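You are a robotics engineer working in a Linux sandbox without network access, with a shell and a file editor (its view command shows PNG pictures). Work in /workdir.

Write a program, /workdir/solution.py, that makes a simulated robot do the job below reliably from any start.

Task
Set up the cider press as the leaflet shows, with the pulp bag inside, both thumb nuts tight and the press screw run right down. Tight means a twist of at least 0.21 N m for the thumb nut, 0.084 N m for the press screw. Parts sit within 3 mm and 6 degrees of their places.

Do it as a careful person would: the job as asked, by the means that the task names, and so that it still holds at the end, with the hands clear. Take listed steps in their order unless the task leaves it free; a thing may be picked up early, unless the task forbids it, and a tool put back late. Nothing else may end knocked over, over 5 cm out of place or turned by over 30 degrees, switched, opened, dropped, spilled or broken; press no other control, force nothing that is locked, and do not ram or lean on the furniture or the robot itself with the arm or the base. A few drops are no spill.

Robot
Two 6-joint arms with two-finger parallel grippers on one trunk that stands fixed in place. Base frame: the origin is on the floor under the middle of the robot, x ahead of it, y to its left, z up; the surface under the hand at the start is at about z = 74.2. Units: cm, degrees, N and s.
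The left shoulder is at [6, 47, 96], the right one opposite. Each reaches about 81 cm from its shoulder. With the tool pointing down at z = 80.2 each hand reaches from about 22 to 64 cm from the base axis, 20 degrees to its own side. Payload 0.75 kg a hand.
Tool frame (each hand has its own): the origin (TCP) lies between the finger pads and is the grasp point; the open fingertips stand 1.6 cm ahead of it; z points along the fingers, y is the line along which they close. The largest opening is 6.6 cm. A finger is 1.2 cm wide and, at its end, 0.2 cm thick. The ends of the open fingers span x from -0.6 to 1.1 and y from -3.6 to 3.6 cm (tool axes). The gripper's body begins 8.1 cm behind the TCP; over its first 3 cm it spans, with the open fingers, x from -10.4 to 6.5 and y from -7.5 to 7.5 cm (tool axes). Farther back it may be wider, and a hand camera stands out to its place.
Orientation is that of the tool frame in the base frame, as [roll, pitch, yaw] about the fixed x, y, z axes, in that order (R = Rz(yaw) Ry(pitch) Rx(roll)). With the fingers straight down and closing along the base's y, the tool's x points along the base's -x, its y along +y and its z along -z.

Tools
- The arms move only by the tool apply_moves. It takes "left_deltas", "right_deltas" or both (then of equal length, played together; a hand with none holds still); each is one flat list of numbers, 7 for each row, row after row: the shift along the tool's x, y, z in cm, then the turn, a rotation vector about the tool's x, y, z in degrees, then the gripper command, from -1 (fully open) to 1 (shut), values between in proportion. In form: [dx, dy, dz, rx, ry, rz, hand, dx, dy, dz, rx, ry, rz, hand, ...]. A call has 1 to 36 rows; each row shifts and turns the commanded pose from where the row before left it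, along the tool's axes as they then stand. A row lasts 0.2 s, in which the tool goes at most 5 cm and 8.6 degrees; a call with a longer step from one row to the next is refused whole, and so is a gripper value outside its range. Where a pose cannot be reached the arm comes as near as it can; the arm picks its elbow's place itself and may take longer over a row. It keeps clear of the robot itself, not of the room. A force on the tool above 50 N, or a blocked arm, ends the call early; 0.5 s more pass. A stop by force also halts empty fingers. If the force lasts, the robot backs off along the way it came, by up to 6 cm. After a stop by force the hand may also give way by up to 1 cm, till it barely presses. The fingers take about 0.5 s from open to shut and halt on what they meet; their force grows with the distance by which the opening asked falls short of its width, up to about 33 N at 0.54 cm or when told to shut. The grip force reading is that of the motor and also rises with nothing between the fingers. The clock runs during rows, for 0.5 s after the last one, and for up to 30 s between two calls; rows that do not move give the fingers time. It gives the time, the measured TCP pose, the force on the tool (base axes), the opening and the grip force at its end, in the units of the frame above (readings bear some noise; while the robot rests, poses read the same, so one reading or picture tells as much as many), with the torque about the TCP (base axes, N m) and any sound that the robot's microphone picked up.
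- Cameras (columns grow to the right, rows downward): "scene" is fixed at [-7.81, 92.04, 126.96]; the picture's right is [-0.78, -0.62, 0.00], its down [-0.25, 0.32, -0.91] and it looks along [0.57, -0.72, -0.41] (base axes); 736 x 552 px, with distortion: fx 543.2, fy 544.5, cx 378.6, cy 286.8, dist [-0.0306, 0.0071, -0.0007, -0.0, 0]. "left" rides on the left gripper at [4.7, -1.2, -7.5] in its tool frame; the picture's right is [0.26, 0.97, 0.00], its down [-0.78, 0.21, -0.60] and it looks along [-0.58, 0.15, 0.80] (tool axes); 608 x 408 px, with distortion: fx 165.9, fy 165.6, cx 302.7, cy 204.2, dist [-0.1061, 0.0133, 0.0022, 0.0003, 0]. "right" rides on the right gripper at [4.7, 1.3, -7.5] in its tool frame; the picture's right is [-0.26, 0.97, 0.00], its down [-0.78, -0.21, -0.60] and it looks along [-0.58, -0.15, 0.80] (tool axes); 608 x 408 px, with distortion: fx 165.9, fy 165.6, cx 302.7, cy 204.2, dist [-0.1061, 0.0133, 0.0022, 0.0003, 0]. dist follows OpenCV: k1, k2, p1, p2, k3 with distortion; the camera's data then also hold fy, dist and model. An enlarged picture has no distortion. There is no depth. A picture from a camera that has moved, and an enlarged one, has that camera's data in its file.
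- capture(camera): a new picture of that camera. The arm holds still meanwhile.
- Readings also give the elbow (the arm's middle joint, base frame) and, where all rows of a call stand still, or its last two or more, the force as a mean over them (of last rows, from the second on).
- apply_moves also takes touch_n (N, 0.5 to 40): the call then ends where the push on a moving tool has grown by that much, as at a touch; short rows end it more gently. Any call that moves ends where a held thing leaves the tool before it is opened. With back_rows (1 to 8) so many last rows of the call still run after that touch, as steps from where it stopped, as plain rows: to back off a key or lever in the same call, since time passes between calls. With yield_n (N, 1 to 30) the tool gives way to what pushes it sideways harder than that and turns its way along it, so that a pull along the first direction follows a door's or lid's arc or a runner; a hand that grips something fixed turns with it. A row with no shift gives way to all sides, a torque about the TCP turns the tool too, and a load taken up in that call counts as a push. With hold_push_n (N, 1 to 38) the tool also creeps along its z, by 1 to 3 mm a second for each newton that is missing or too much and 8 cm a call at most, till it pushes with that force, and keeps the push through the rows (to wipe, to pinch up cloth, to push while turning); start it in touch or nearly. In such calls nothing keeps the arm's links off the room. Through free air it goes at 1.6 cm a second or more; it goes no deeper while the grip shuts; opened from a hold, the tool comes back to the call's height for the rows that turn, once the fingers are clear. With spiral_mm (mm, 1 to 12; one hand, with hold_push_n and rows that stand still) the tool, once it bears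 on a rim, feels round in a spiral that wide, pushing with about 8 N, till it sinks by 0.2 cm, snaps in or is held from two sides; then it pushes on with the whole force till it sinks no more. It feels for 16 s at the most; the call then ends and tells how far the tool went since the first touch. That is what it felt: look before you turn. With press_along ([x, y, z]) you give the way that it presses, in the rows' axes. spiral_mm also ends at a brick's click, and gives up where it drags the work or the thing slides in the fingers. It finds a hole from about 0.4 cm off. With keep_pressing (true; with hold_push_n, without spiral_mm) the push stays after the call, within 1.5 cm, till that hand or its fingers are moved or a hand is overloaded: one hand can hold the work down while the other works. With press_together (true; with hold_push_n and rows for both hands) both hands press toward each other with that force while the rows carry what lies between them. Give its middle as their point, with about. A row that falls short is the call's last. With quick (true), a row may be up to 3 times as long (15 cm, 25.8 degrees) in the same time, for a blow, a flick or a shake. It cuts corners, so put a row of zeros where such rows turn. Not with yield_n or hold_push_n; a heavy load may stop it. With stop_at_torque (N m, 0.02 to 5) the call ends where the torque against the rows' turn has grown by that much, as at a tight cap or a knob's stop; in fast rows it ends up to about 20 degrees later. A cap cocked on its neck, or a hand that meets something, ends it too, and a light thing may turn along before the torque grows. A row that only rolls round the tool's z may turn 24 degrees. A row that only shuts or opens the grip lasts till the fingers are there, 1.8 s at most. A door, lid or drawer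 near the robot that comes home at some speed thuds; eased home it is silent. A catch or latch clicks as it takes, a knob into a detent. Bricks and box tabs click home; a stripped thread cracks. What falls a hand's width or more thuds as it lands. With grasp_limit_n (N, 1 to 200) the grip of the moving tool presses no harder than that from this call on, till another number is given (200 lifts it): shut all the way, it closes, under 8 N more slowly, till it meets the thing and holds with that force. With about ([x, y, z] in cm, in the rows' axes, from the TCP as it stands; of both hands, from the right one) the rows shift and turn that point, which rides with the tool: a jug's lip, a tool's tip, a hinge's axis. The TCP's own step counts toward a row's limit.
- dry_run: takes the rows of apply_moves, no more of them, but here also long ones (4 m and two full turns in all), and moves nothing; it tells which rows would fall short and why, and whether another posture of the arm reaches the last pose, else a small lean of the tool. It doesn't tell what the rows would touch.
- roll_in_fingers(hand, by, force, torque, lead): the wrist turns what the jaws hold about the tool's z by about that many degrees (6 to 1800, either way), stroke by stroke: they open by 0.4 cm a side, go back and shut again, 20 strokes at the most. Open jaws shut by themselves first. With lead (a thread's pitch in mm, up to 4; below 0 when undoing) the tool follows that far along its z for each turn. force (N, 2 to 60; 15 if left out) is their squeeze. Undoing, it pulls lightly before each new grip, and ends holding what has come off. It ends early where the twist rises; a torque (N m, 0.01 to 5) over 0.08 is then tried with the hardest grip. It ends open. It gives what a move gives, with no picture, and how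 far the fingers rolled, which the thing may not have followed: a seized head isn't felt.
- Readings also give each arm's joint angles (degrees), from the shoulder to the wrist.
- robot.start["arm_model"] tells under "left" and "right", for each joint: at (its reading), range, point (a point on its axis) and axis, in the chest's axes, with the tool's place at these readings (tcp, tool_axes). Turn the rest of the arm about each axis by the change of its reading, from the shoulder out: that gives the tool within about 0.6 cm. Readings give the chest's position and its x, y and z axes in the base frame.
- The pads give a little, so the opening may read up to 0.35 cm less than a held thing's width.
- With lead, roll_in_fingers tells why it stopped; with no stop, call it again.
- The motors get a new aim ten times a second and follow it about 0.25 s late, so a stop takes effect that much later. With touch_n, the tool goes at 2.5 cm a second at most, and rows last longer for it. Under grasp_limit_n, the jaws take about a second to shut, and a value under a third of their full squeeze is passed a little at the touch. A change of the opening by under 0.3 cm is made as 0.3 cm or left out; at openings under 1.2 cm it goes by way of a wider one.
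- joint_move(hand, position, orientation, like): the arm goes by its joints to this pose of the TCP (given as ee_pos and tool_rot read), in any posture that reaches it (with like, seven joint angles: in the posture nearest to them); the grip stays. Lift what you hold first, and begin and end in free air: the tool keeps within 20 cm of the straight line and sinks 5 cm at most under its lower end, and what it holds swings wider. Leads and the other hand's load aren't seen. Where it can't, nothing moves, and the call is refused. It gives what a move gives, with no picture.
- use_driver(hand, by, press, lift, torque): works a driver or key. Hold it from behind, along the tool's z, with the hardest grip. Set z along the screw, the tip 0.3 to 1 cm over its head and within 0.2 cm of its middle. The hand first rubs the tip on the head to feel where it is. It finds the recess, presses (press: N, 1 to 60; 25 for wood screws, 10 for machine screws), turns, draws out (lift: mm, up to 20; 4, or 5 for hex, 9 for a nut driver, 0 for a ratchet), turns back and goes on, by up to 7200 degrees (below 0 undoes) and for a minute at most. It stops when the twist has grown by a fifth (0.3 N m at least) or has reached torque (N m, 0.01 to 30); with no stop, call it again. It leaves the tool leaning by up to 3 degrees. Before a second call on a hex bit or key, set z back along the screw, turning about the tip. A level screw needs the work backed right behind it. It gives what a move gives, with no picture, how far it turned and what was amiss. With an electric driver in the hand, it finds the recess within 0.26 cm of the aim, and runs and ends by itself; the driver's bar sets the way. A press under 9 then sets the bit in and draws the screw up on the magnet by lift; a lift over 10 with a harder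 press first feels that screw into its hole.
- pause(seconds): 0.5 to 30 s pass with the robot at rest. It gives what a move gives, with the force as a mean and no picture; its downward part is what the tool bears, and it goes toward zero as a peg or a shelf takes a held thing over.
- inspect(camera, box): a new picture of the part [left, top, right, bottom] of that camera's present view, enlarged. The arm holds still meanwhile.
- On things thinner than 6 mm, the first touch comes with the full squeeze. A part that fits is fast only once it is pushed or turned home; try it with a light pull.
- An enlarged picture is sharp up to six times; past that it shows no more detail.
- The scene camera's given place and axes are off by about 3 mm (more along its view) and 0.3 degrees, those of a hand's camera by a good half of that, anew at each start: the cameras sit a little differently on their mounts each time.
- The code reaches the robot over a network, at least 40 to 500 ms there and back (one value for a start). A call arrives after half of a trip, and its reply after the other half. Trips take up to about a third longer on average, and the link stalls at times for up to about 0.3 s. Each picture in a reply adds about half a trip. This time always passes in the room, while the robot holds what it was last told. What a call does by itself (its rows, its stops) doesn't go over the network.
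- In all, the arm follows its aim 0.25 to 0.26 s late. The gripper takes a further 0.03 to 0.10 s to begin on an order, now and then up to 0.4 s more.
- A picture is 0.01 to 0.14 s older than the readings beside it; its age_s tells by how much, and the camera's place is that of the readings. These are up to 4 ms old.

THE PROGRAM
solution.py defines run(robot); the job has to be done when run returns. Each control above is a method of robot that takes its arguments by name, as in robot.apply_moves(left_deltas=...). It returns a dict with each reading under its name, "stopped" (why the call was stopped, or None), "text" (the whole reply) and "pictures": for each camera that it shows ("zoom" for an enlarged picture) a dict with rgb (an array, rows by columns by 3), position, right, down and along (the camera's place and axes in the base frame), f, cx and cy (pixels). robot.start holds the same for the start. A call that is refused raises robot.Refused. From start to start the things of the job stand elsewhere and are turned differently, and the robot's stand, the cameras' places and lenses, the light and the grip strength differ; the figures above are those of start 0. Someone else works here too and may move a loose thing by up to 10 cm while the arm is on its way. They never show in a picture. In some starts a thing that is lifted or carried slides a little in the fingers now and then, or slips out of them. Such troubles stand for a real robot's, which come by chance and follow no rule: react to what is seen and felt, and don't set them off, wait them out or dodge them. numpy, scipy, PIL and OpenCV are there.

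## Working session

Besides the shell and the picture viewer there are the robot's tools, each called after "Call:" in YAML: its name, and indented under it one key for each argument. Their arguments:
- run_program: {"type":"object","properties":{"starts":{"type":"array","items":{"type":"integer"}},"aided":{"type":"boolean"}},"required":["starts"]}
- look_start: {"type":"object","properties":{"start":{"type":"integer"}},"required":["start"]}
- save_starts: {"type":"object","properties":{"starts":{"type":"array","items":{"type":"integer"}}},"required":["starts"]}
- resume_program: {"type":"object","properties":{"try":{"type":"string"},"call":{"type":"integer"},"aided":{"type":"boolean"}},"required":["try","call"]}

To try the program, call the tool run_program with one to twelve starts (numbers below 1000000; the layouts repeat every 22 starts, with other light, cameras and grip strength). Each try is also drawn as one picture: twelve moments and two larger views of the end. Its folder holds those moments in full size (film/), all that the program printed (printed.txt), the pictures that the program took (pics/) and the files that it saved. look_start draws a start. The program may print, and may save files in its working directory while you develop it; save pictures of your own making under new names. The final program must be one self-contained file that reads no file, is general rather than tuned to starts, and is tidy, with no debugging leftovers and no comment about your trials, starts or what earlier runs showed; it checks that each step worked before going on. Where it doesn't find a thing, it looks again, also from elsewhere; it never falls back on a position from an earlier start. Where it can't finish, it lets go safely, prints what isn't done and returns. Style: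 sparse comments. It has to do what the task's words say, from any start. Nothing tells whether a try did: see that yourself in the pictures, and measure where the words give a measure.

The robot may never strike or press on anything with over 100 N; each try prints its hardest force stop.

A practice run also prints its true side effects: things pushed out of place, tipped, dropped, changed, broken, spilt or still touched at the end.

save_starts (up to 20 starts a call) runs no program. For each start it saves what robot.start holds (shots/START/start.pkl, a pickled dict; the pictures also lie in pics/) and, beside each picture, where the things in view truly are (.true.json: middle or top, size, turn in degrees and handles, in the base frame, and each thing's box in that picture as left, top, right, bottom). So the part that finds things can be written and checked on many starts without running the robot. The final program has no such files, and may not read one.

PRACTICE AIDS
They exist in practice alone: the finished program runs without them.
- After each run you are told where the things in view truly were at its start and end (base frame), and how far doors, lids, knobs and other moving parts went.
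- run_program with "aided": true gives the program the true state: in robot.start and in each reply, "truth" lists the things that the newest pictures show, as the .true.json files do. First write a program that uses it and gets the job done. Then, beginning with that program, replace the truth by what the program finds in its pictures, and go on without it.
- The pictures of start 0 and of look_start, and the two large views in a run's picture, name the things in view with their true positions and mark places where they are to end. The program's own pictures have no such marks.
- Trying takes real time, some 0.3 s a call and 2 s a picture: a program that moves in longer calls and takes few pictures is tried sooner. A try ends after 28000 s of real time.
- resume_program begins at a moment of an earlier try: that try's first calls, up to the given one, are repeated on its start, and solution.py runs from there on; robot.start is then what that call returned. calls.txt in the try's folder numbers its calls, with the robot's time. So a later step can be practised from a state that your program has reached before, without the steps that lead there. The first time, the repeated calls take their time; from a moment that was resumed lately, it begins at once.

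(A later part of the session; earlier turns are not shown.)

```bash
cd /workdir && cat src/d_parts.py src/e_belief.py
```

```text
# ---------------------------------------------------------------- the kit, for a beam 26 cm long

POST, POST_TOP, STUD_TOP, RING_TOP, POCKET_FLOOR, RIM = 11.11, 16.0, 18.72, 4.76, 2.5, 9.1
STAVE_LENGTH, HOOP_HEIGHT, BEAM_HEIGHT, NUT_HEIGHT, SCREW_LENGTH = 11.55, 1.86, 1.5, 1.35, 9.6
POCKETS = [frame(rz(108 + 36 * k), 5.327 * bearing(18 + 36 * k)) for k in range(10)]
SLOTS = [shift(5.4 * (k // 2 - 2), 3.84 * (-1) ** k, 1.0) for k in range(10)]


def base_solids():
    def wall(z0, z1, material, mouths=(), **kw):
        inner = Prism(circle(4.704, 10)[:, :2], z0 - 1, z1 + 1, DARK, traced=False)
        return Prism(circle(6.515, 10)[:, :2], z0, z1, material, holes=[inner, *mouths], **kw)

    throat = RING_TOP - 0.22
    funnel = [(a * (1.293 + e), b * (0.517 + e), throat + e) for a in (-1, 1) for b in (-1, 1) for e in (-0.01, 0.24)]
    top = wall(throat, RING_TOP, SHINY, [Hull(funnel, SHINY, T=T, traced=False) for T in POCKETS])
    top.lines = top.lines[:10] + Prism(circle(4.704, 10)[:, :2], 0, RING_TOP, DARK).lines[:10]
    top.lines += [at(T, line) for T in POCKETS for line in block(1.293, 0.517, 0, throat, HOLE).lines[:4]]
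    solids = [top, wall(2, throat, DARK, traced=False),
              Rod(9.293, 3.87, 3.97, DARK, holes=[Rod(9.04, 0, 9, DARK, traced=False)]),
              Rod(9.1, 1.9, 3.87, DARK, holes=[Rod(8.9, 2.3, 9, DARK, traced=False)], traced=False),
              Rod(8.0, 0, 2, DARK, traced=False), block(13.0, 2.257, 0, 1.66, DARK)]
    for side in (-1, 1):
        T = shift(side * POST)
        solids += [Rod(0.677, 2.4, POST_TOP, STEEL, T=T), Rod(0.389, POST_TOP, STUD_TOP, STEEL, T=T),
                   Rod(1.1, 1.66, 2.4, DARK, T=T, traced=False),
                   block(1.3, 1.2, 2.1, 3.8, UNKNOWN, T=shift(y=side * 10.2), traced=False)]
    return solids


def stave_solids():
    shaft, core = block(1.252, 0.482, 0.22, STAVE_LENGTH - 0.22, WOOD), block(1.13, 0.355, 0, STAVE_LENGTH, WOOD)
    stave = Hull(np.r_[shaft.points, core.points], WOOD, creases=True)
    stave.lines = shaft.lines + core.lines[:8]
    return [stave]


def rack_solids():
    return [block(13.45, 6.0, 0, 1.03, RACK)] + [block(13.45, 1.22, 1.03, 2.6, RACK, T=shift(y=y)) for y in (-3.84, 3.84)]


def hoop_solids():
    flange = HOOP_HEIGHT - 0.23
    return [Rod(6.45, flange, HOOP_HEIGHT, STEEL, holes=[Rod(4.85, flange - 0.001, HOOP_HEIGHT + 0.001, STEEL)]),
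            Rod(6.45, 0, flange, STEEL, holes=[Rod(6.2, -1, 9, HOLE, traced=False)])]


def bag_solids():
    return [Rod(4.24, 0.4, 8.65, CLOTH), Rod(3.97, 8.65, 9.6, CLOTH), Rod(0.92, 10.25, 10.72, RED),
            Rod(0.78, 9.6, 11.6, CLOTH, traced=False), Rod(1.1, 11.6, 11.87, CLOTH)]


def plate_solids():
    return [Rod(4.575, 0, 0.77, DARK, creases=True), Rod(2.14, 0.77, 2.7, DARK, creases=True)]


def beam_solids():
    holes = [Rod(0.455, -0.001, BEAM_HEIGHT + 0.001, HOLE, T=shift(x)) for x in (-POST, POST)]
    bore = [Rod(0.72, BEAM_HEIGHT, 1.64, HOLE), Rod(0.92, 1.64, 1.841, BRASS, traced=False)]
    return [block(13.0, 1.459, 0, BEAM_HEIGHT, RED, holes=holes, creases=True),
            Rod(1.33, BEAM_HEIGHT, 1.84, BRASS, holes=bore)]


def nut_solids():
    return [Rod(1.355, 1.25, NUT_HEIGHT, BRASS, holes=[Rod(0.414, 1.249, NUT_HEIGHT + 0.001, HOLE)], creases=True),
            Rod(1.42, 0.1, 1.25, BRASS, holes=[Rod(0.414, 0, 2, HOLE, traced=False)])]


def screw_solids():
    return [Rod(1.34, -1.01, 1.01, RED, creases=True), Rod(1.155, -1.2, 1.2, RED, creases=True),
            Rod(0.6, -SCREW_LENGTH, -1.2, STEEL), Rod(0.385, -4.27, 4.27, STEEL, T=frame(turn([0, 90, 0])))]


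def holder_solids():
    return [block(3.21, 3.21, 0, 3.73, RACK, holes=[Rod(0.71, 3.6, 3.731, HOLE)])]


def finger_solids(opening):
    return [Hull((FINGER + [0, opening / 2, 0]) * [1, side, 1], UNKNOWN, traced=False) for side in (1, -1)]


def body_solids():
    far = [(-10.4, -9.6), (-11.6, -12.5), (-7.7, -14.5), (-6.35, -11.4), (-2, -12), (-2, -15)]
    near = [(6.5, -8.5), (5.5, -6.9), (3, -8.5), (3, -11)]
    cameras = [Hull([(x, y, z) for x, z in corners for y in (-2.6, 2.6)], UNKNOWN) for corners in (far, near)]
    return [block(3, 7.5, -11, -7.95, UNKNOWN), block(3, 4, -22, -11, UNKNOWN)] + cameras


def cloud(solids, spacing=1.0):
    """Points spread through the solids, their corners among them."""
    points = []
    for solid in solids:
        P = at(solid.T, solid.points)
        i, j = np.triu_indices(len(P), 1)
        points += [P] + [P[i] + (P[j] - P[i]) * t for t in np.arange(1, 12) / 12]
    P = np.concatenate(points)
    return P[np.unique(np.round(P / spacing), axis=0, return_index=True)[1]]


def lying(x, y=0, spin=0, height=0.0):
    return frame(turn([x, y, 0]) @ rz(spin), height * UP)


# The ways in which a part may rest on the table, the usual one first.
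RESTS = {"stave": [lying(90, height=0.48), lying(0, 90, height=1.25), lying(0)],
         "hoop": [lying(0), lying(180, height=HOOP_HEIGHT)],
         "bag": [lying(0), lying(90, height=4.24)],
         "beam": [lying(0), lying(90, height=1.46), lying(180, height=1.84)],
         "nut": [lying(0), lying(90, height=1.42)],
         "screw": [lying(85, height=1.34)]}
FINGER = np.array([(x, y, z) for xs, ys, z in (((-0.45, 0.9), (0.04, 0.3), 1.65), ((-2.6, 2.9), (0.6, 2.4), -4.6),
                                               ((-2.8, 2.9), (0.7, 2.6), -5.6), ((-2, 2.1), (0.8, 2.8), -8))
                   for x in xs for y in ys])
BODY, OPEN_FINGERS = body_solids(), finger_solids(3)
FINGER_CLOUD, BODY_CLOUD = cloud(finger_solids(0)[:1]), cloud(BODY, 1.5)


# ---------------------------------------------------------------- what is known

def twists(R, p):
    """Twists about the origin for shifts along the columns of R and turns about them through p."""
    return np.block([[R, np.cross(p, R.T).T * RAD], [np.zeros((3, 3)), R]])


class Belief:
    """A Kalman filter over the arms' errors, the table's height, the kit's scale and the parts' poses."""

    def __init__(self, table):
        self.x, self.P = np.array([table, 1.0]), np.diag([0.8, 0.04]) ** 2
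        self.parts, self.arms = [], []

    table = property(lambda self: self.x[0])
    scale = property(lambda self: self.x[1])
    known = property(lambda self: [part for part in self.parts if part.known and getattr(part.parent, "known", True)])

    def grow(self, sigma):
        slot = slice(len(self.x), len(self.x) + len(sigma))
        self.x, self.P = np.pad(self.x, (0, len(sigma))), np.pad(self.P, (0, len(sigma)))
        self.fade(slot, 0, sigma)
        return slot

    def fade(self, slot, keep, sigma):
        self.x[slot] *= keep
        self.P[slot] *= keep
        self.P[:, slot] *= keep
        self.P[slot, slot] += np.diag(np.square(sigma)) * (1 - keep ** 2)

    def placed(self, arm):
        others = [other for other in self.arms if other is not arm]
        return ([(part.solids, part.pose(), self.scale) for part in self.known]
                + [(arm.jaws() + BODY[:1], arm.pose(), 1)] + [(other.jaws() + BODY, other.pose(), 1) for other in others])

    def trace(self, arm, view, parts):
        view.T = arm.camera()
        placed = self.placed(arm)
        traces = {part: Trace(view, placed, self.known.index(part)) for part in parts}
        return {part: trace for part, trace in traces.items() if len(trace) >= 8}

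    def slopes(self, arm, part, trace):
        """The trace's pixels, their slopes in a shift, a turn and the scale, and those seven's in the state."""
        T = part.pose()
        P = at(T, trace.p * self.scale)
        uv, J = trace.view.slopes(P)
        middle = P.mean(0)
        spin = np.cross((P - middle)[:, None], J) * RAD
        growth = J @ (P - T[:3, 3])[:, :, None] / self.scale
        G = twists(np.eye(3), -middle) @ (part.twist() - arm.camera_twist())
        return uv, np.concatenate([J, spin, growth], 2), np.r_[G, np.eye(1, len(self.x), 1)]

    def solve(self, prior, terms):
        G = np.concatenate([G for G, _, _ in terms])
        H = block_diag(*[H for _, H, _ in terms])
        b = np.concatenate([b for _, _, b in terms])
        gain = self.P @ G.T @ np.linalg.inv(np.eye(len(G)) + H @ G @ self.P @ G.T)
        self.x = prior + gain @ (b + H @ G @ (self.x - prior))
        return self.P - gain @ H @ G @ self.P

    def align(self, arm, view, traces, prior):
        """Shifts each part bodily onto its edges; gives the pixels that its points may still be off."""
        terms, left = [], 1.0
        for part, trace in traces.items():
            _, J, G = self.slopes(arm, part, trace)
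            C, mean = G @ self.P @ G.T, J.mean(0)
            rest = np.sqrt(np.einsum("nij,jk,nik->", J - mean, C, J - mean) / len(J) / 2)
            found = trace.best_shift(mean @ C @ mean.T, int(np.clip(0.7 * rest, 1, 6)))
            terms.append((G, mean.T @ mean, mean.T @ found))
            left = max(left, rest)
        self.solve(prior, terms)
        return min(left, 8)

    def term(self, arm, part, trace, sigma):
        uv, J, G = self.slopes(arm, part, trace)
        miss, merit = trace.misses(uv, sigma)
        A = np.einsum("ni,nij->nj", trace.normal, J)
        _, line, count = np.unique(trace.line, return_inverse=True, return_counts=True)
        noise = 0.3 ** 2 + (0.012 * trace.view.f[0] / trace.far) ** 2
        weight = merit / noise / (1 + count[line] / 4)
        H, b = A.T @ (A * weight[:, None]), A.T @ (miss * weight)
        sight = unit(at(part.pose(), trace.p.mean(0)) - trace.view.T[:3, 3])
        floor = block_diag(0.02 ** 2 * np.eye(3) + 0.12 ** 2 * np.outer(sight, sight), 0.25 ** 2 * np.eye(3), 0.002 ** 2)
        limit = np.linalg.inv(np.eye(7) + H @ floor)
        return G, limit @ H, limit @ b

    def observe(self, arm, view, parts, needed=0.4):
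        """Fits the parts to the picture; gives for each the share of its edges that were found."""
        prior, shares = self.x.copy(), dict.fromkeys(parts, 0.0)
        traces = self.trace(arm, view, parts)
        if not traces:
            return shares
        fine = 0.7 + 0.025 * view.f[0] / min(trace.far.mean() for trace in traces.values())
        rough = max(self.align(arm, view, traces, prior), 1.5 * fine)
        for sigmas in ([rough] * 2 + [np.sqrt(rough * fine)] * 3, [1.3 * fine] * 2 + [fine] * 2):
            traces = self.trace(arm, view, parts)
            for trace in traces.values():
                trace.search(int(2.5 * sigmas[0]) + 2)
            for sigma in sigmas if traces else ():
                view.T = arm.camera()
                P = self.solve(prior, [self.term(arm, part, trace, sigma) for part, trace in traces.items()])
        view.T = arm.camera()
        for part, trace in traces.items():
            shares[part] = trace.share(view.project(at(part.pose(), trace.p * self.scale)), fine)
        found = [part for part in traces if shares[part] >= needed]
        if found and len(found) == len(traces):
            self.P = (P + P.T) / 2
            return shares
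        self.x = prior
        return {**shares, **self.observe(arm, view, found, needed)}

    def best_fit(self, arm, view, parts, slot, guesses):
        """Fits the parts from several changes to the slot, or to its last angle, and keeps the best fit."""
        x, P = self.x, self.P
        best = (0.39, x, P)
        for guess in guesses:
            self.x, self.P = x.copy(), P.copy()
            self.x[slot][-np.size(guess):] += guess
            best = max(best, (self.observe(arm, view, parts)[parts[0]], self.x, self.P), key=lambda fit: fit[0])
            if best[0] > 0.85:
                break
        share, self.x, self.P = best
        return share


class Part:
    """A thing whose pose is held against its parent: a hand, another part or, for None, the table."""

    def __init__(self, belief, name, solids, level=0.0, period=0, two_ended=False):
        self.belief, self.name, self.solids = belief, name, solids
        self.level, self.period, self.two_ended = level, period, two_ended
        self.points = cloud(solids)
        self.slot = belief.grow(np.zeros(6))
        self.parent, self.start, self.known = None, np.eye(4), False
        belief.parts.append(self)

    def put(self, parent, T, sigma):
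        self.parent, self.start, self.known = parent, T, True
        self.belief.fade(self.slot, 0, np.zeros(6))
        self.doubt(sigma)

    def doubt(self, sigma):
        """Widens the pose's spread; in a hand, the part turns about the fingers."""
        A = twists(np.eye(3), -self.start[:3, 3] * (self.parent in self.belief.arms))
        self.belief.P[self.slot, self.slot] += A @ np.diag(np.square(sigma)) @ A.T

    def rests(self):
        return [self.sized(rest) for rest in RESTS.get(self.name, [np.eye(4)])]

    def likes(self, step=0):
        """Turns that leave the part looking the same, or turns about its axis by this step."""
        ends = [np.eye(4)] + [self.sized(lying(180, height=self.level))] * self.two_ended
        return [end @ frame(rz(a)) for end in ends for a in range(0, 360, step or self.period or 20)]

    def relabel(self, like):
        self.start = self.local() @ like
        self.belief.x[self.slot] = 0

    def local(self):
        return nudge(self.start, self.belief.x[self.slot])

    def ground(self):
        return shift(z=self.belief.table) if self.parent is None else self.parent.pose()

    def pose(self):
        return self.ground() @ self.local()

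    def twist(self):
        if self.parent is None:
            J = np.zeros((6, len(self.belief.x)))
            J[2, 0] = 1
        else:
            J = self.parent.twist()
        J[:, self.slot] = twists(self.ground()[:3, :3], self.pose()[:3, 3])
        return J

    def sized(self, T):
        return frame(T[:3, :3], T[:3, 3] * self.belief.scale)

    def point(self, x=0.0, y=0.0, z=0.0):
        return at(self.pose(), np.array([x, y, z]) * self.belief.scale)

    def body(self, T=None):
        return at(self.pose() if T is None else T, self.points * self.belief.scale)

    def distance(self, P, T=None):
        local = at(inv(self.pose() if T is None else T), P) / self.belief.scale
        box = np.maximum(local - self.points.max(0), self.points.min(0) - local).max(1)
        near = local[box < 5]
        return self.belief.scale * (min(solid.distance(near).min() for solid in self.solids) if len(near) else box.min())
```

```bash
cd /workdir && cat src/f_arm.py src/g_find.py
```

```text
# ---------------------------------------------------------------- arms

class Arm:
    """Joints, as read: waist, shoulder, elbow, forearm, wrist, roll. Poses are true ones, as far as known."""

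    OFFSETS = [1.0, 0.7, 0.8, 2.5, 2.5, 5.0]
    FLEX = [0.04, 0.08, 0.08, 0.12, 0.16, 0.2]
    MOUNT = [0.17] * 3 + [0.2] * 3
    FOOT = [0.35] * 3 + [0.4, 0.4, 0]
    PLAY = np.array([0.2, 0.75, 0.45, 0.15, 0.25, 0.18])
    SAG = np.array([0, -0.45, 0.05, 0, 0, 0])
    GIVE = np.array([0.6, 0.12, 0.24, 0.6, 0.47, 0])

    def __init__(self, robot, belief, side):
        self.robot, self.belief, self.side = robot, belief, side
        model = robot.start["arm_model"][side]
        self.limits = np.delete(model["range"], 2, 0)
        shoulder, elbow, wrist = (np.array(model["point"][k]) for k in (1, 3, 5))
        self.shoulder = shoulder + robot.start["chest position"]
        self.links = norm(elbow - shoulder), norm(wrist - elbow), norm(model["tcp"] - wrist)
        self.bend = model["at"][3] - angle(elbow - shoulder, wrist - elbow)
        self.offsets, self.flex, self.mount, self.foot = map(belief.grow, (self.OFFSETS, self.FLEX, self.MOUNT, self.FOOT))
        self.play = self.PLAY
        self.read(robot.start)
        self.command, self.way, self.grip, self.held = self.q + self.SAG, np.zeros(6), -1.0, 0.0
        self.wide = View(robot.start["pictures"][side])
        self.lens = inv(self.fk(self.q)) @ self.wide.T
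        belief.arms.append(self)

    def chain(self, q):
        upper = rz(q[0]) @ turn([0, q[1] + self.bend, 0])
        fore = upper @ turn([0, q[2] - self.bend, 0]) @ rz(q[3])
        R = fore @ turn([0, q[4], 0]) @ rz(q[5])
        elbow = self.shoulder + self.links[0] * upper[:, 2]
        wrist = elbow + self.links[1] * fore[:, 2]
        return (frame(R, wrist + self.links[2] * R[:, 2]), np.array([self.shoulder] * 2 + [elbow] + [wrist] * 3),
                np.array([UP, upper[:, 1], upper[:, 1], fore[:, 2], fore[:, 1], R[:, 2]]))

    def fk(self, q):
        return self.chain(q)[0]

    def ik(self, T, flipped):
        a, b, c = self.links
        w = T[:3, 3] - c * T[:3, 2] - self.shoulder
        fold = np.arccos(np.clip((w @ w - a * a - b * b) / (2 * a * b), -1, 1))
        lean = angle(w, UP) - np.arctan2(b * np.sin(fold), a + b * np.cos(fold)) / RAD
        R = (rz(heading(w)) @ turn([0, lean + fold / RAD, 0])).T @ T[:3, :3]
        sign = -1 if flipped else 1
        return np.array([heading(w), lean - self.bend, fold / RAD + self.bend,
                         heading(sign * R[:, 2]), sign * angle(R[:, 2], UP), heading(sign * R[2] * [-1, 1, 0])])

    def error(self):
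        return self.belief.x[self.offsets] + self.belief.x[self.flex]

    def seat(self):
        return nudge(shift(*self.shoulder), self.belief.x[self.foot]) @ shift(*-self.shoulder)

    def joints_for(self, T, like=None):
        """Joint angles with the wrist bent the same way as in like, or else the way that leaves more room."""
        flips = (False, True) if like is None else [like[4] < 0]
        return max((wrap(self.ik(inv(self.seat()) @ T, flipped) - self.error()) for flipped in flips),
                   key=lambda q: min(self.room(q) - 15 * (q[4] < 0), 25) + 5 * (q[4] * self.q[4] > 0))

    def room(self, q, wrist=12):
        """Degrees to spare before a joint's end, the straight elbow or the straight wrist."""
        return min((q - self.limits[:, 0]).min(), (self.limits[:, 1] - q).min(), q[2] - self.bend - 16, abs(q[4]) - wrist)

    def pose(self, q=None):
        return self.seat() @ self.fk((self.q if q is None else q) + self.error())

    def twist(self):
        _, points, hinges = self.chain(self.q + self.error())
        J = np.zeros((6, len(self.belief.x)))
        J[:, self.offsets] = J[:, self.flex] = np.c_[np.cross(points, hinges) * RAD, hinges].T
        J[:, self.foot] = twists(np.eye(3), self.shoulder)
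        return J

    def camera(self):
        return self.pose() @ nudge(self.lens, self.belief.x[self.mount])

    def camera_twist(self):
        J = self.twist()
        J[:, self.mount] = twists(self.pose()[:3, :3], self.camera()[:3, 3])
        return J

    def read(self, reply):
        side = self.side
        R = Rotation.from_euler("xyz", reply[side + "_tool_rot"], degrees=True).as_matrix()
        self.q = self.ik(frame(R, reply[side + "_ee_pos"]), reply[side + "_joint angles"][5] < 0)
        self.opening, self.force = reply[side + "_opening"], np.array(reply[side + "_wrist_force"])
        self.torque = -float(R[:, 2] @ reply[side + "_moment"])

    def call(self, control, **arguments):
        before = self.q
        reply = getattr(self.robot, control)(**arguments)
        for arm in self.belief.arms:
            arm.read(reply)
        self.belief.fade(self.flex, 0.99 * np.exp(-norm(self.q - before) / 60), self.FLEX)
        if reply["stopped"] or "out of reach" in reply["text"]:
            reply["stopped"] = reply["stopped"] or "out of reach"
            self.lose_command()
        for arm in self.belief.arms:
            for part in arm.load():
                if arm.grip > 0.99 and arm.opening < 0.6 * arm.held:
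                    part.put(None, shift(z=-self.belief.table) @ part.pose(), np.zeros(6))
                    part.known = False
                    raise Dropped(f"the {part.name} slipped from the {arm.side} hand")
        return reply

    def picture(self, points=None, margin=0.0):
        """A picture, enlarged around the points if there are any."""
        if points is None:
            shot = self.robot.capture(camera=self.side)["pictures"][self.side]
        else:
            self.wide.T = self.camera()
            uv, size = self.wide.project(points), self.wide.size
            low, high = np.clip(uv.min(0) - margin, 0, size), np.clip(uv.max(0) + margin, 0, size)
            half = size / 2 * np.clip(((high - low) / size).max(), 0.17, 1)
            middle = np.clip((low + high) / 2, half, size - half)
            box = [int(v) for v in np.r_[middle - half, middle + half]]
            shot = self.robot.inspect(camera=self.side, box=box)["pictures"]["zoom"]
        view = View(shot)
        self.q = self.ik(view.T @ inv(self.lens), self.q[4] < 0)
        view.T = self.camera()
        return view

    def rows(self, command):
        A, B = self.fk(self.command), self.fk(command)
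        step = inv(A) @ B
        n = int(max(norm(step[:3, 3]) / 4.8, norm(turn_of(step[:3, :3])) / 8.3)) + 1
        if n > 1:
            return [v for c in np.linspace(self.command, command, n + 1)[1:] for v in self.rows(c)]
        self.command = command
        return [float(v) for v in (*step[:3, 3], *turn_of(step[:3, :3]), self.grip)]

    def follow(self, path, free=True, **options):
        """Runs through joint angles, each command leading by the joint's friction."""
        rows, held, first = [], self.q.copy(), self.way.copy()
        for q in path:
            moves = np.abs(q - held) > np.where((q - held) * self.way > 0, 0, 0.06)
            way = np.where(moves, np.sign(q - held), self.way)
            turns = way != self.way
            if (self.play * turns).max() > 0.3 and norm(q - held) < 2:
                rows += self.rows(np.where(turns, held + self.SAG + 0.8 * way * self.play, self.command))
            self.way, held = way, np.where(moves, q, held)
            rows += self.rows(np.where(moves, q + self.SAG + way * self.play, self.command))
        start, reply = self.q, None
        for k in range(0, len(rows), 7 * 36):
            reply = self.call("apply_moves", **{self.side + "_deltas": rows[k:k + 7 * 36]}, **options)
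            if reply["stopped"]:
                return reply["stopped"]
        if free:
            travel = np.abs(self.q - start)
            over = np.clip((self.q - held) * self.way, -0.3, 0.3) * (first * self.way < 0) * (travel < 8)
            self.play = np.clip(self.play - 0.05 * over, 0.6 * self.PLAY, 1.7 * self.PLAY)
            lead = np.clip(self.command - self.q - self.SAG, -self.play, self.play)
            lead = np.where((self.q - start) * self.way > 0.3, self.way * self.play, lead)
            self.command = self.command + np.minimum(0.6 + travel / 20, 1) * (self.q + self.SAG + lead - self.command)
        return None

    def lose_command(self):
        self.command, self.way = self.q + self.SAG, np.zeros(6)

    @staticmethod
    def eased(length):
        """Shares of a way that takes this many rows at full speed, with a soft start and end."""
        n = int(np.ceil(length + min(2.5 * np.sqrt(length), 2.5)))
        speed = np.minimum(np.minimum(np.arange(1, n + 1) / 2, np.arange(n, 0, -1) / 3.5), 1)
        return np.cumsum(speed) / speed.sum()

    def line(self, T, speed=3.0, start=None):
        start = self.q if start is None else start
        A = self.pose(start)
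        d = gap(A, T)
        return [self.joints_for(nudge(A, t * d), start) for t in self.eased(max(norm(d[:3]), norm(d[3:]) / 2, 1e-3) / speed)]

    def arc(self, q, start=None):
        start = self.q if start is None else start
        poses = [self.fk(start + t * (q - start)) for t in np.linspace(0, 1, 6)]
        steps = np.array([gap(A, B) for A, B in zip(poses, poses[1:])])
        length = 5 * max(np.linalg.norm(steps[:, :3], axis=1).max() / 4, np.linalg.norm(steps[:, 3:], axis=1).max() / 7.5)
        return [start + t * (q - start) for t in self.eased(max(length, 1e-3))]

    def glide(self, T, speed=3.0, **options):
        path = self.line(T, speed)
        if np.abs(np.diff([self.q] + path, axis=0)).max() > 60:
            raise Trouble(f"the {self.side} wrist cannot follow")
        return self.follow(path, **options)

    def pulling(self, T, force):
        """The joint angles to ask for so that the hand stands at T while it exerts this force."""
        q = self.joints_for(T)
        tool, points, hinges = self.chain(q)
        return q + self.GIVE * (np.cross(tool[:3, 3] - points, force) * hinges).sum(1) / 100

    def off(self, T):
        d = gap(self.pose(), T)
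        return norm(d[:3]) + 0.1 * norm(d[3:])

    def fingers(self, opening, squeeze=200):
        self.grip = float(np.clip(1 - opening / 3.3, -1, 1))
        self.call("apply_moves", **{self.side + "_deltas": [0] * 6 + [self.grip]}, grasp_limit_n=squeeze)

    def roll(self, to, step=23.5, **options):
        """Turns the last joint alone; tells whether it was stopped."""
        by = to - self.command[5]
        n = int(abs(by) / step) + 1
        self.command, self.way[5] = np.r_[self.command[:5], to], np.sign(by)
        rows = [0, 0, 0, 0, 0, float(by / n), self.grip] * n
        return bool(self.call("apply_moves", **{self.side + "_deltas": rows}, **options)["stopped"])

    def spare(self, T):
        return self.room(self.joints_for(T))

    def stretch(self, point):
        """Centimetres to spare with the hand straight down at this point."""
        return 0.962 * sum(self.links[:2]) - norm(point + self.links[2] * UP - self.shoulder)

    def within(self, T):
        """The pose, drawn toward the shoulder as far as it takes to reach it."""
        inward = unit(flat(self.shoulder - T[:3, 3]))
        for _ in range(25):
            if self.joints_for(T)[2] - self.bend > 20:
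                break
            T = moved(T, inward)
        return T

    def aimed(self, point, tilt, swerve=0.0, roll=0.0):
        """The hand's axes for pointing down at a point, tilted away from the shoulder."""
        return rz(heading(point - self.shoulder) + swerve) @ turn([0, 180 - tilt, 0]) @ rz(swerve + roll)

    def lookout(self, point, distance, tilt=0.0, swerve=0.0, roll=0.0):
        """A pose within reach from which the camera sees the point along the fingers."""
        for more in range(0, 50, 5):
            R = self.aimed(point, tilt + more, swerve, roll)
            T = frame(R, point - distance * R[:, 2] - R @ self.lens[:3, 3])
            if self.spare(T) > 5:
                break
        return self.within(T)

    def load(self):
        return [part for part in self.belief.known if part.parent is self]

    def jaws(self):
        return finger_solids(self.opening + 0.14 * (self.grip > 0.99))

    def shape(self, opening=None):
        """Points of the hand and, unless an opening is given, of what it holds; in its own frame."""
        spread = [0, (self.opening if opening is None else opening) / 2, 0]
        return np.concatenate([FINGER_CLOUD + spread, (FINGER_CLOUD + spread) * [1, -1, 1], BODY_CLOUD]
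                              + [part.body(part.local()) for part in self.load() if opening is None])

    def distance(self, P):
        T, points, hinges = self.chain(self.q + self.error())
        P = at(inv(self.seat()), P)
        along = np.clip((P - points[2]) @ hinges[3], 0, self.links[1])
        forearm = np.linalg.norm(P - points[2] - along[:, None] * hinges[3], axis=1).min() - 4
        local = at(inv(T), P)
        return min(forearm, *(solid.distance(local).min() for solid in self.jaws() + BODY))


# ---------------------------------------------------------------- finding things

# Mean and spread of log brightness, log red/green and log green/blue, against the table's colour.
COLOURS = {NOTHING: ([-0.1, 0, 0], [0.3, 0.025, 0.05]), DARK: ([-1.4, -0.38, 0.13], [0.6, 0.13, 0.1]),
           RED: ([-0.75, 0.65, 0.05], [0.4, 0.2, 0.2]), WOOD: ([-0.7, 0.19, 0.3], [0.4, 0.08, 0.13]),
           CLOTH: ([-0.3, 0.05, 0.2], [0.25, 0.05, 0.1]), RACK: ([-1.4, 0.21, 0.14], [0.5, 0.08, 0.13]),
           BRASS: ([-0.5, 0.19, 0.85], [0.45, 0.12, 0.35]), STEEL: ([-0.25, -0.06, -0.09], [0.45, 0.05, 0.07]),
           UNKNOWN: ([-1, 0, 0], [1.2, 0.3, 0.3])}
BENCH = np.array([[18.0, -60.0], [82.0, 68.0]])


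class Sight:
    """A view with what fills it: the open table, known things or the hands."""

    def __init__(self, arm, view):
        self.view, self.table, self.q, self.placed = view, arm.belief.table, arm.q, arm.belief.placed(arm)
        grid = np.mgrid[2:view.size[1]:5, 2:view.size[0]:5][::-1].transpose(1, 2, 0)
        uv = grid.reshape(-1, 2)
        self.rays, self.open = view.rays(uv), np.ones(grid.shape[:2], np.float32)
        self.cover(self.placed)
        ground = view.on_level(uv, self.table)[:, :2]
        bare = (self.open.ravel() > 0) & np.all((ground > BENCH[0] + 8) & (ground < BENCH[1] - 8), 1)
        self.soft = cv2.blur(view.rgb, (3, 3))
        rgb = self.soft[uv[:, 1], uv[:, 0]][bare if bare.sum() > 50 else slice(None)] + 4.0
        light = rgb.sum(1)
        self.white = np.median(rgb[light >= 0.7 * np.percentile(light, 80)], 0)

    def cover(self, placed):
        self.open *= first_hit(placed, self.view.T[:3, 3], self.rays)[2].reshape(self.open.shape) < 0

    def open_at(self, P, uv):
        ahead = (P - self.view.T[:3, 3]) @ self.view.T[:3, 2] > 8
        return ahead & (self.view.sample(self.open, (uv - 2) / 5) > 0.99)

    def table_votes(self, P):
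        """1 where these points look like the bare table, -1 where they don't, 0 where they aren't seen."""
        uv = self.view.project(P)
        light = self.view.sample(self.soft, uv).sum(-1) > 0.55 * self.white.sum()
        return self.open_at(P, uv) * np.where(light, 1, -1)

    def evidence(self, uv):
        """For each material, how likely it is that these pixels show it."""
        r, g, b = np.moveaxis(np.log((self.view.sample(self.soft, uv) + 4.0) / self.white), -1, 0)
        colour = np.stack([(r + g + b) / 3, r - g, g - b], -1).astype(np.float32)
        odds = {material: (1 + (((colour - np.float32(mean)) / np.float32(spread)) ** 2).sum(-1) / 6) ** -4.5 / np.prod(spread)
                for material, (mean, spread) in COLOURS.items()}
        total = sum(odds.values())
        return {material: np.float32(o / total) for material, o in odds.items()}

    def odds(self, material, P):
        """From -1 to 1: how much these points look like the material rather than like what is known there."""
        view, eye = self.view, self.view.T[:3, 3]
        uv = np.mgrid[0:view.size[1]:2, 0:view.size[0]:2][::-1].transpose(1, 2, 0)
        far, known, _ = (a.reshape(uv.shape[:2]) for a in first_hit(self.placed, eye, view.rays(uv)))
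        evidence = self.evidence(uv)
        rival = evidence[UNKNOWN] + sum(e * (known == m) for m, e in evidence.items())
        uv = view.project(P) / 2
        seen = view.sample(np.float32(np.minimum(far, 200)), uv) > np.linalg.norm(P - eye, axis=-1)
        return np.where(seen, view.sample((evidence[material] - rival) / (evidence[material] + rival), uv), -0.25)

    def likeness(self, arm, parts):
        """How well the colours agree with the parts standing where they are believed to."""
        uv = self.view.project(np.concatenate([part.body() for part in parts]))
        uv = uv[self.view.inside(uv)]
        if len(uv) < 10:
            return 0.0
        _, material, owner = first_hit(arm.belief.placed(arm), self.view.T[:3, 3], self.view.rays(uv))
        evidence, own = self.evidence(uv), np.isin(owner, [arm.belief.known.index(part) for part in parts])
        hits = [evidence[m][own & (material == m)] for m in set(material[own]) & set(COLOURS) - {UNKNOWN}]
        return float(np.concatenate(hits).mean()) if hits else 0.0

    def candidates(self, part, zone, count=3):
        """The best poses for the part, by its outline and colours in the picture redrawn from above."""
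        scale = part.belief.scale
        z, density = self.table + part.level * scale, 3.0
        rest = part.rests()[0]
        size = np.linalg.norm(part.body(rest)[:, :2], axis=1).max() + 1.5
        xs, ys = (np.arange(zone[0][k] - size, zone[1][k] + size, 1 / density) for k in (0, 1))
        P = np.stack([*np.meshgrid(xs, ys), np.full((len(ys), len(xs)), z)], -1)
        uv = self.view.project(P)
        clear = np.float32(self.open_at(P, uv))
        chart = View(dict(rgb=self.view.sample(self.view.rgb, uv), f=400 * density, cx=len(xs) // 2, cy=len(ys) // 2,
                          right=[1, 0, 0], down=[0, 1, 0], along=UP, position=[0, 0, -400]))
        evidence = {m: e * clear for m, e in self.evidence(uv).items()}
        clear = cv2.erode(clear, np.ones((3, 3)))
        edges, faces = self.template(part, rest, size)
        reach = int(size * density) + 1
        best, best_yaw = np.zeros((2, len(ys) - 2 * reach, len(xs) - 2 * reach), np.float32)
        for yaw in np.arange(0, (part.period or 1) if rest[2, 2] > 0.9 else 360, min(90 / size, 10)):
            R = rz(yaw)[:2, :2]
            marks = [(p, chart.edge_map(round((way + yaw) / 22.5), sign, 1, clear), 1 / len(edges)) for p, way, sign in edges]
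            score = np.zeros_like(best)
            for p, image, weight in marks + [(p, evidence[material], weight) for p, material, weight in faces]:
                u, v = np.round(R @ p * density).astype(int) + reach
                score += np.float32(weight) * image[v:v + best.shape[0], u:u + best.shape[1]]
            best_yaw[score > best], best = yaw, np.maximum(score, best)
        found = []
        for _ in range(count):
            _, score, _, (u, v) = cv2.minMaxLoc(best)
            found.append((score, frame(rz(best_yaw[v, u]), [xs[u + reach], ys[v + reach], 0]) @ rest))
            cv2.circle(best, (u, v), int(0.6 * size * density), 0, -1)
        return found

    @staticmethod
    def template(part, rest, size):
        """Edges (place, direction, sign) and faces (place, material, weight) of the part seen from above."""
        scale = part.belief.scale
        placed, eye = [(part.solids, rest, scale)], np.array([0, 0, 400.0])
        above = View(dict(rgb=np.zeros((300, 300, 3), np.uint8), f=3200, cx=150, cy=150,
                          right=[1, 0, 0], down=[0, -1, 0], along=-UP, position=eye))
        trace = Trace(above, placed, 0, 3)
        P = at(rest, trace.p * scale)
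        level = np.flatnonzero(np.abs(P[:, 2] - part.level * scale) < 1.5)
        edges = [(P[i, :2], -heading(trace.normal[i]), int(trace.sign[i])) for i in level[::len(level) // 60 + 1]]
        P = np.random.default_rng(0).uniform(-size, size, (3000, 3)) * [1, 1, 0]
        P = P[np.linalg.norm(P, axis=1) < size]
        far, material, owner = first_hit(placed, eye, (P - eye) / 400)
        on = np.flatnonzero(np.isin(material, list(COLOURS)) & (np.abs(400 - far - part.level * scale) < 3.5))[:60]
        away = np.linalg.norm(P[:, None] - P[owner >= 0][:400], axis=2).min(1)
        around = np.flatnonzero((owner < 0) & (away > 0.8) & (away < 2.2))[:30]
        main = np.bincount(material[on]).argmax()
        return edges, ([(P[i, :2], material[i], 1 / len(on)) for i in on]
                       + [(P[i, :2], main, -0.7 / len(around)) for i in around])


def likely_poses(part, volume, corner, step, rest=None, count=2):
    """Unlike poses in which the part best fills a volume of odds: resting thus on the table, or anyhow."""
    random, scale = np.random.default_rng(0), part.belief.scale
    middle = part.points.mean(0) * scale
    points = 0.85 * (random.permutation(part.points)[:60] * scale - middle)

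    def score(R, p):
        P = points @ R.transpose(0, 2, 1) + p[:, None]
        return map_coordinates(volume, ((P - corner) / step).T, order=1, cval=-2).mean(0) - 0.01 * P[..., 2].min(1)

    seeds = random.choice(np.argsort(volume, None)[-1500:], 6000)
    if rest is None:
        R, free = Rotation.from_quat(random.normal(size=(6000, 4))).as_matrix(), np.ones(6)
    else:
        R, free = Rotation.from_rotvec(random.uniform(0, 2 * np.pi, (6000, 1)) * UP).as_matrix() @ rest[:3, :3], [1, 1, 0, 0, 0, 1]
    p = np.transpose(np.unravel_index(seeds, volume.shape)) * step + corner - np.einsum("nij,nj->ni", R, random.choice(points, 6000))
    if rest is not None:
        p[:, 2] = at(rest, middle)[2]
    best = score(R, p)
    for size, kept in zip(np.geomspace(1.2, 0.12, 150), np.geomspace(500, 60, 150)):
        order = np.argsort(-best)[:int(kept)]
        R, p, best = R[order], p[order], best[order]
        d = random.normal(0, size, (len(p), 6)) * free * (random.random((len(p), 6)) < 0.6)
        turned, shifted = Rotation.from_rotvec(0.3 * d[:, 3:]).as_matrix() @ R, p + d[:, :3]
        new = score(turned, shifted)
        R[new > best], p[new > best], best = turned[new > best], shifted[new > best], np.maximum(new, best)
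    found = []
    for k in np.argsort(-best):
        T = frame(R[k], p[k] - R[k] @ middle)
        if len(found) < count and all(max(part.distance([P], E) for P in part.body(T)[::3]) > 0.4 for _, E in found):
            found.append((best[k], T))
    return found
```

```bash
cd /workdir && cat src/h_bench.py
```

```text
# ---------------------------------------------------------------- moving, looking and handling

ON_TABLE = np.array([0.7, 0.7, 0.2, 0.4, 0.4, 4.0])
IN_HAND = np.array([0.15, 0.06, 0.15, 1.0, 1.5, 1.0])
ANYHOW = np.array([0.5, 0.5, 0.4, 7.0, 7.0, 7.0])
NUDGED = np.array([0.5, 0.5, 0.03, 0.05, 0.05, 2.0])
JOGGED = np.array([0.08, 0.08, 0.05, 0.03, 0.03, 0.4])
SEATED = np.array([0.08, 0.08, 0.08, 0.4, 0.4, 1.0])


def downward(p, tilt=0.0, way=0.0):
    return frame(rz(way) @ turn([0, 180 - tilt, 0]), p)


def about(limit, step):
    return sorted(range(-limit, limit + 1, step), key=abs)


def cells(P):
    """Where points lie on a chart of the table, 1 cm a cell."""
    return tuple(np.moveaxis(np.clip(np.round(P[..., :2]).astype(int) + [0, 70], 0, [99, 149]), -1, 0))


def distances(P):
    chart = np.ones((100, 150), np.uint8)
    chart[cells(P)] = 0
    return cv2.distanceTransform(chart, cv2.DIST_L2, 5)


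def right_of(y):
    return np.mgrid[0:100, -70:y, 0:1].reshape(3, -1).T


class Bench:
    def __init__(self, robot):
        self.belief = belief = Belief(74.2)
        self.left, self.right = Arm(robot, belief, "left"), Arm(robot, belief, "right")
        self.base = Part(belief, "base", base_solids(), 4.4, 180)
        self.rack = Part(belief, "rack", rack_solids(), 2.0, 180)
        self.staves = [Part(belief, "stave", stave_solids(), STAVE_LENGTH, 180, two_ended=True) for _ in SLOTS]
        self.hoop = Part(belief, "hoop", hoop_solids(), HOOP_HEIGHT)
        self.bag = Part(belief, "bag", bag_solids(), 9.6)
        self.plate = Part(belief, "plate", plate_solids(), 0.8)
        self.beam = Part(belief, "beam", beam_solids(), BEAM_HEIGHT, 180)
        self.nuts = [Part(belief, "nut", nut_solids(), NUT_HEIGHT, two_ended=True) for _ in range(2)]
        self.screw = Part(belief, "screw", screw_solids(), 1.3, 180)
        self.holder = Part(belief, "holder", holder_solids(), 3.73, 90)
        self.top, self.back, self.surveys = None, np.inf, 0

    table = property(lambda self: self.belief.table)
    scale = property(lambda self: self.belief.scale)

    def other(self, arm):
        return self.left if arm is self.right else self.right

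    def aboard(self, carrier):
        return [part for part in self.belief.known if part.parent is carrier]

    def clearance(self, arm, T, ignore=(), opening=None, sweep=(0,)):
        P = at(T, arm.shape(opening))
        P = np.concatenate([P + d for d in sweep])
        things = [part for part in self.belief.known if part.parent is not arm] + [self.other(arm)]
        x, y, z = P.T
        leaflet = np.maximum(self.back + 0.55 * (z - self.table) - x, 14 - y) + 1
        deck, shoulders = np.maximum(x - 18.2, z - 83.4), np.hypot(x - 6, np.abs(y) - 47) - 8
        return min(np.min([z - self.table + 0.55, x - 3, leaflet, deck, shoulders]),
                   *(thing.distance(P) for thing in things if thing not in ignore))

    def merit(self, arm, T, ignore=(), opening=None):
        """0 for a pose with room to come and go, falling below -10 for one that is out of reach or touches something."""
        q = arm.joints_for(T)
        spare = arm.room(q)
        if spare < 0:
            return spare - 100
        clear = self.clearance(arm, T, ignore, opening, (0, 3 * UP, 8 * UP, -5 * T[:3, 2]))
        return 20 * min(clear - 0.5, 0) + min(clear - 2, 0) + min(spare - 20, 0) / 10 - abs(q[5]) / 150

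    def way_up(self, arm, T):
        """The step, a centimetre high, by which the hand best rises from T."""
        def clear(way):
            return min(self.clearance(arm, T, sweep=[k * way for k in (3, 6, 9, 13)]), 2.5) - norm(flat(way))

        return UP if clear(UP) > 2 else max([UP, *(UP + circle(0.4, 8))], key=clear)

    def travel(self, arm, T):
        """Goes to T by the lowest way that keeps clear of everything."""
        start = arm.pose()
        ends = [(E, self.clearance(arm, E), self.way_up(arm, E)) for E in (start, T)]
        (low, high), best = sorted((start[2, 3], T[2, 3])), (-np.inf, None)
        for level in (*np.arange(low, high - 3, 7), *(high + np.array([0, 4, 8, 12, 17, 23]))):
            A, B = (arm.within(moved(E, (level - E[2, 3]) * up)) if level > E[2, 3] else E for E, _, up in ends)
            path = arm.line(A) if norm(A[:3, 3] - start[:3, 3]) > 0.5 else []
            path += arm.arc(arm.joints_for(B, arm.joints_for(T)), path[-1] if path else None)
            path += arm.line(T, start=path[-1]) if norm(B[:3, 3] - T[:3, 3]) > 0.5 else []
            if np.abs(np.diff([arm.q] + path, axis=0)).max() > 60:
                continue
            rooms = [arm.room(q, wrist=-90) for q in [arm.q] + path]
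            worst = min(0, min(rooms) - min(2, rooms[0], rooms[-1]))
            for pose in map(arm.pose, path):
                wanted = min(3.0, *(0.8 * clear - 0.2 + 0.25 * norm((pose - E)[:3, 3]) for E, clear, _ in ends))
                worst = min(worst, (self.clearance(arm, pose) - wanted) / max(wanted, 0.5))
            best = max(best, (worst - 0.01 * max(level - high, 0), path), key=lambda choice: choice[0])
            if worst >= 0:
                break
        if best[0] < -0.85 or ends[1][1] < 0:
            raise Trouble(f"no clear way for the {arm.side} arm")
        if arm.follow(best[1]):
            raise Trouble(f"the {arm.side} arm was stopped")

    def park(self, arm, aside=35):
        T = downward([26, aside * np.sign(arm.shoulder[1]), self.table + 34], 0, -90 * (aside < 35))
        if arm.off(T) > 3:
            self.travel(arm, T)

    def look(self, arm, parts, points=None, needed=0.4):
        """Takes a close picture and fits the parts; tells whether the first of them is there."""
        view = arm.picture(parts[0].body() if points is None else points, 14)
        return self.belief.observe(arm, view, parts, needed)[parts[0]] >= needed

    def calibrate(self):
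        """Finds the base and learns each arm's errors from a round of looks at it."""
        belief, base = self.belief, self.base
        self.park(self.right)
        for arm, side in ((self.left, 1), (self.right, -1)):
            self.travel(arm, downward([36, 3 + 6 * side, 106], 28, -12 * side))
            if not base.known:
                self.find_base(arm)
            spread, views = belief.P.copy(), []
            for distance, tilt, swerve, roll in ((42, 30, 0, 0), (36, 28, 0, 25), (34, 30, 30, 65), (34, 30, -30, 10),
                                                 (32, 20, -20, -50), (32, 15, 0, -95), (34, 42, 15, -20)):
                self.travel(arm, arm.lookout(base.point(z=5), distance, tilt, swerve * side, roll * side))
                views.append((arm.picture(at(base.pose(), circle(11, 8, 4)), 12), arm.q))
                belief.best_fit(arm, views[-1][0], [base], arm.offsets, about(8 * (len(views) < 3), 4))
            belief.P, shares = spread, []
            for view, arm.q in views:
                belief.fade(arm.flex, 0.4, arm.FLEX)
                shares.append(belief.observe(arm, view, [base])[base])
            if np.median(shares) < 0.6:
                raise Trouble("the base does not show clearly")
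            self.park(arm)

    def find_base(self, arm):
        for _ in range(3):
            sight = Sight(arm, arm.picture())
            score, T = sight.candidates(self.base, BENCH, 1)[0]
            if score > 0.7:
                self.base.put(None, T, [3, 3, 0.01, 0.05, 0.05, 6])
                if self.belief.best_fit(arm, sight.view, [self.base], self.base.slot, range(0, 180, 12)) > 0.6:
                    return
            self.base.known = False
            self.travel(arm, moved(arm.pose(), [0, 14 if arm.pose()[1, 3] < 12 else -26, 0]))
        raise Trouble("the base is not to be seen")

    def survey(self):
        """Wide pictures of the whole table, each time from other places."""
        sights, jog = [], 4 * bool(self.surveys) * bearing(130 * self.surveys)
        self.surveys += 1
        for arm, side in ((self.right, -1), (self.left, 1)):
            self.park(self.other(arm))
            for x, y, tilt in ((32, 10, 8), (50, 16, 38), (52, 36, 38), (31, 40, 6)):
                self.travel(arm, arm.within(downward(jog + [x, y * side, self.table + 31], tilt)))
                sights.append(Sight(arm, arm.picture()))
        return sights

    def scout(self, point):
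        """The arm that is to look at this point, with the other one out of its way."""
        arm = self.left if point[1] > -6 else self.right
        if self.other(arm).pose()[1, 3] * np.sign(arm.shoulder[1]) > -28:
            self.park(self.other(arm))
        return arm

    def close_view(self, arm, part):
        middle = part.body().mean(0)
        size = np.linalg.norm(part.body() - middle, axis=1).max()
        poses = [arm.lookout(middle, 17 + 1.2 * size + back, tilt, swerve)
                 for back in (0, 6, 12) for tilt, swerve in ((12, 0), (22, 50), (22, -50))]
        seen = [np.mean(first_hit(self.belief.placed(arm)[:-2], at(T, arm.lens[:3, 3]), part.body() - at(T, arm.lens[:3, 3]))[2]
                        == self.belief.known.index(part)) for T in poses]
        merits = [self.merit(arm, T) + 4 * share - 0.1 * k for k, (T, share) in enumerate(zip(poses, seen))]
        self.travel(arm, poses[int(np.argmax(merits))])

    def confirm(self, arm, part, T):
        """Looks closely at where the part seems to lie, and keeps it there if it does."""
        belief = self.belief
        self.lay(part, T)
        self.close_view(arm, part)
        x, P = belief.x.copy(), belief.P.copy()
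        view = arm.picture(part.body(), 16)
        share = belief.best_fit(arm, view, [part], part.slot, about(90, 6) if part is self.base else about(8 * (part.period > 0), 4))
        view.T = arm.camera()
        likeness = min(Sight(arm, view).likeness(arm, parts) for parts in [[part]] + [self.aboard(part)] * (part is self.rack) if parts)
        log("confirm", part.name, part.point(), share, likeness)
        if share < 0.45 or likeness < 0.2:
            belief.x, belief.P, part.known = x, P, False
        return part.known

    def lay(self, part, T):
        """Takes the part to lie at T on the table."""
        if part is self.screw or not any(np.allclose(T[2], rest[2], atol=0.01) for rest in part.rests()):
            part.put(None, T, ANYHOW)
        else:
            part.put(None, T, ON_TABLE * [1, 1, 1, 1, 1, part.period > 0 or abs(T[2, 2]) < 0.9])

    def pick_out(self, part, sights, zone=BENCH):
        """Tries the likeliest places for the part in the sights."""
        found = sorted((c for sight in sights for c in sight.candidates(part, zone)), key=lambda c: -c[0])
        tried = []
        for score, T in found:
            on_table = self.top[cells(T[:3, 3] + circle(np.ptp(part.points[:, 0]) / 2 + 4, 24))].mean() > 0.25
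            if score > 0.6 and on_table and len(tried) < 7 and all(norm(T[:3, 3] - p) > 2.5 for p in tried):
                tried.append(T[:3, 3])
                log("candidate", part.name, score)
                if self.confirm(self.scout(T[:3, 3]), part, T):
                    for sight in sights:
                        sight.cover([(part.solids, part.pose(), self.scale)])
                    return True
        return False

    def guesses(self, part, sights, zone, height, step):
        """Poses for a part that may have fallen, by its colour in the sights; the likeliest first."""
        P = np.stack(np.meshgrid(*(np.arange(*ends, step) for ends in (*zone.T, (-0.2, height))), indexing="ij"), -1)
        volume = np.mean([sight.odds(part.solids[0].material, P + self.table * UP) for sight in sights], 0)
        volume[cv2.dilate(self.top, np.ones((5, 5)))[cells(P)] == 0] = -0.5
        found = [c for rest in part.rests() for c in likely_poses(part, volume, P[0, 0, 0], step, rest)]
        found = sorted(found + likely_poses(part, volume, P[0, 0, 0], step, count=4), key=lambda c: -c[0])
        log("guesses", [round(s, 2) for s, _ in found])
        return [T for score, T in found if score > found[0][0] - 0.3]

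    def trial(self, arm, part, T, sights):
        """Fits the part to all the sights from T on; gives the shares of its edges and colours that agree."""
        belief, q, results = self.belief, arm.q, []
        self.lay(part, T)
        for sight in sights + sights[:1]:
            arm.q = sight.q
            belief.fade(arm.flex, 0.5, arm.FLEX)
            share = belief.observe(arm, sight.view, [part], 0.35)[part]
            results.append((share, sight.likeness(arm, [part, *self.aboard(part)])))
        arm.q = q
        log("trial", part.name, part.body().mean(0), part.pose()[2, :3], np.round(results, 2).T.tolist())
        return np.mean(sorted(results[1:])[-3:], 0)

    def search(self, part, middle, hints=()):
        """Looks from several sides for the part near this point; tells whether it is found."""
        belief, arm, sights = self.belief, self.scout(middle), []
        ground = flat(middle) + (self.table + 2) * UP
        if not arm.load():
            arm.grip = -1.0
        for tilt, swerve in ((8, 0), (32, 75), (38, 0), (32, -75)):
            poses = [arm.lookout(ground, distance, tilt, swerve, -0.6 * swerve) for distance in (32, 38, 44)]
            T = next((T for T in poses if self.clearance(arm, T) > 3 and arm.spare(T) > 3), None)
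            if T is not None:
                self.travel(arm, T)
                sights.append(Sight(arm, arm.picture(ground + circle(16, 8))))
        zone = middle[:2] + [[-20, -20], [20, 20]]
        poses = [moved(T, -self.table * UP) for T in hints]
        if part not in self.staves:
            poses += [sight.candidates(part, zone, 1)[0][1] for sight in sights]
        if part not in (self.screw, self.hoop, self.base, self.rack):
            poses += self.guesses(part, sights, zone, 19, 0.5)
        x, P = belief.x, belief.P
        best = (0, x, P, part.parent, part.start, False)
        for T in poses:
            belief.x, belief.P = x.copy(), P.copy()
            share, likeness = self.trial(arm, part, T, sights)
            if share > 0.45 and likeness > 0.25 and share + likeness > best[0]:
                best = (share + likeness, belief.x, belief.P, None, part.start, True)
        _, belief.x, belief.P, part.parent, part.start, part.known = best
        log("search", part.name, best[0], part.body().mean(0), part.pose()[2, :3])
        return part.known

    def find_again(self, part, hints=()):
        """Looks for a part that is not where it was: first around that place, then all over the table."""
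        if self.search(part, part.body().mean(0), [part.pose(), *hints]):
            return
        sights, tried = self.survey(), []
        if part not in self.staves and self.pick_out(part, sights):
            return
        for T in self.guesses(part, sights, BENCH, 9, 0.7):
            middle = part.body(T).mean(0)
            if len(tried) < 3 and all(norm(middle - p) > 8 for p in tried):
                tried.append(middle)
                if self.search(part, middle):
                    return
        raise Trouble(f"the {part.name} is not to be found")

    def find_kit(self):
        sights = self.survey()
        P = np.mgrid[0:100, -70:80, 0:1][..., 0].transpose(1, 2, 0) + self.table * UP
        self.top = np.uint8(cv2.blur(np.float32(sum(sight.table_votes(P) for sight in sights)), (3, 3)) > 0)
        for stave, slot in zip(self.staves, SLOTS):
            stave.put(self.rack, stave.sized(slot), [0.08, 0.08, 0.05, 1.0, 1.0, 1.5])
        for part in (self.beam, self.plate, self.hoop, self.bag, *self.nuts, self.rack, self.screw):
            if not part.known and not self.pick_out(part, sights):
                raise Trouble(f"the {part.name} is not to be found")
        self.pick_out(self.holder, sights, self.screw.point()[:2] + [[-18, -18], [18, 18]])
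        self.chart_table(self.top)
        self.park(self.right)

    def chart_table(self, light):
        """Charts the free table: light, of a piece with where the kit lies, and short of the leaflet behind it."""
        known = np.concatenate([part.body()[:, 1::-1] for part in self.belief.known]) + [70, 0]
        outline = cv2.convexHull(np.int32(known.round()))
        self.back = max(part.body()[:, 0].max() for part in (self.hoop, self.bag, self.plate)) + 2
        light[int(self.back):, 84:] = 0
        light = cv2.morphologyEx(cv2.fillConvexPoly(light, outline, 1), cv2.MORPH_OPEN, np.ones((7, 7)))
        pieces = cv2.connectedComponents(light)[1]
        self.top = cv2.fillConvexPoly(np.uint8(pieces == pieces[cells(self.base.point())]), outline, 1)

    def on_top(self, P):
        """Whether the table is under all these points."""
        return bool(self.top[cells(P)].all())
```

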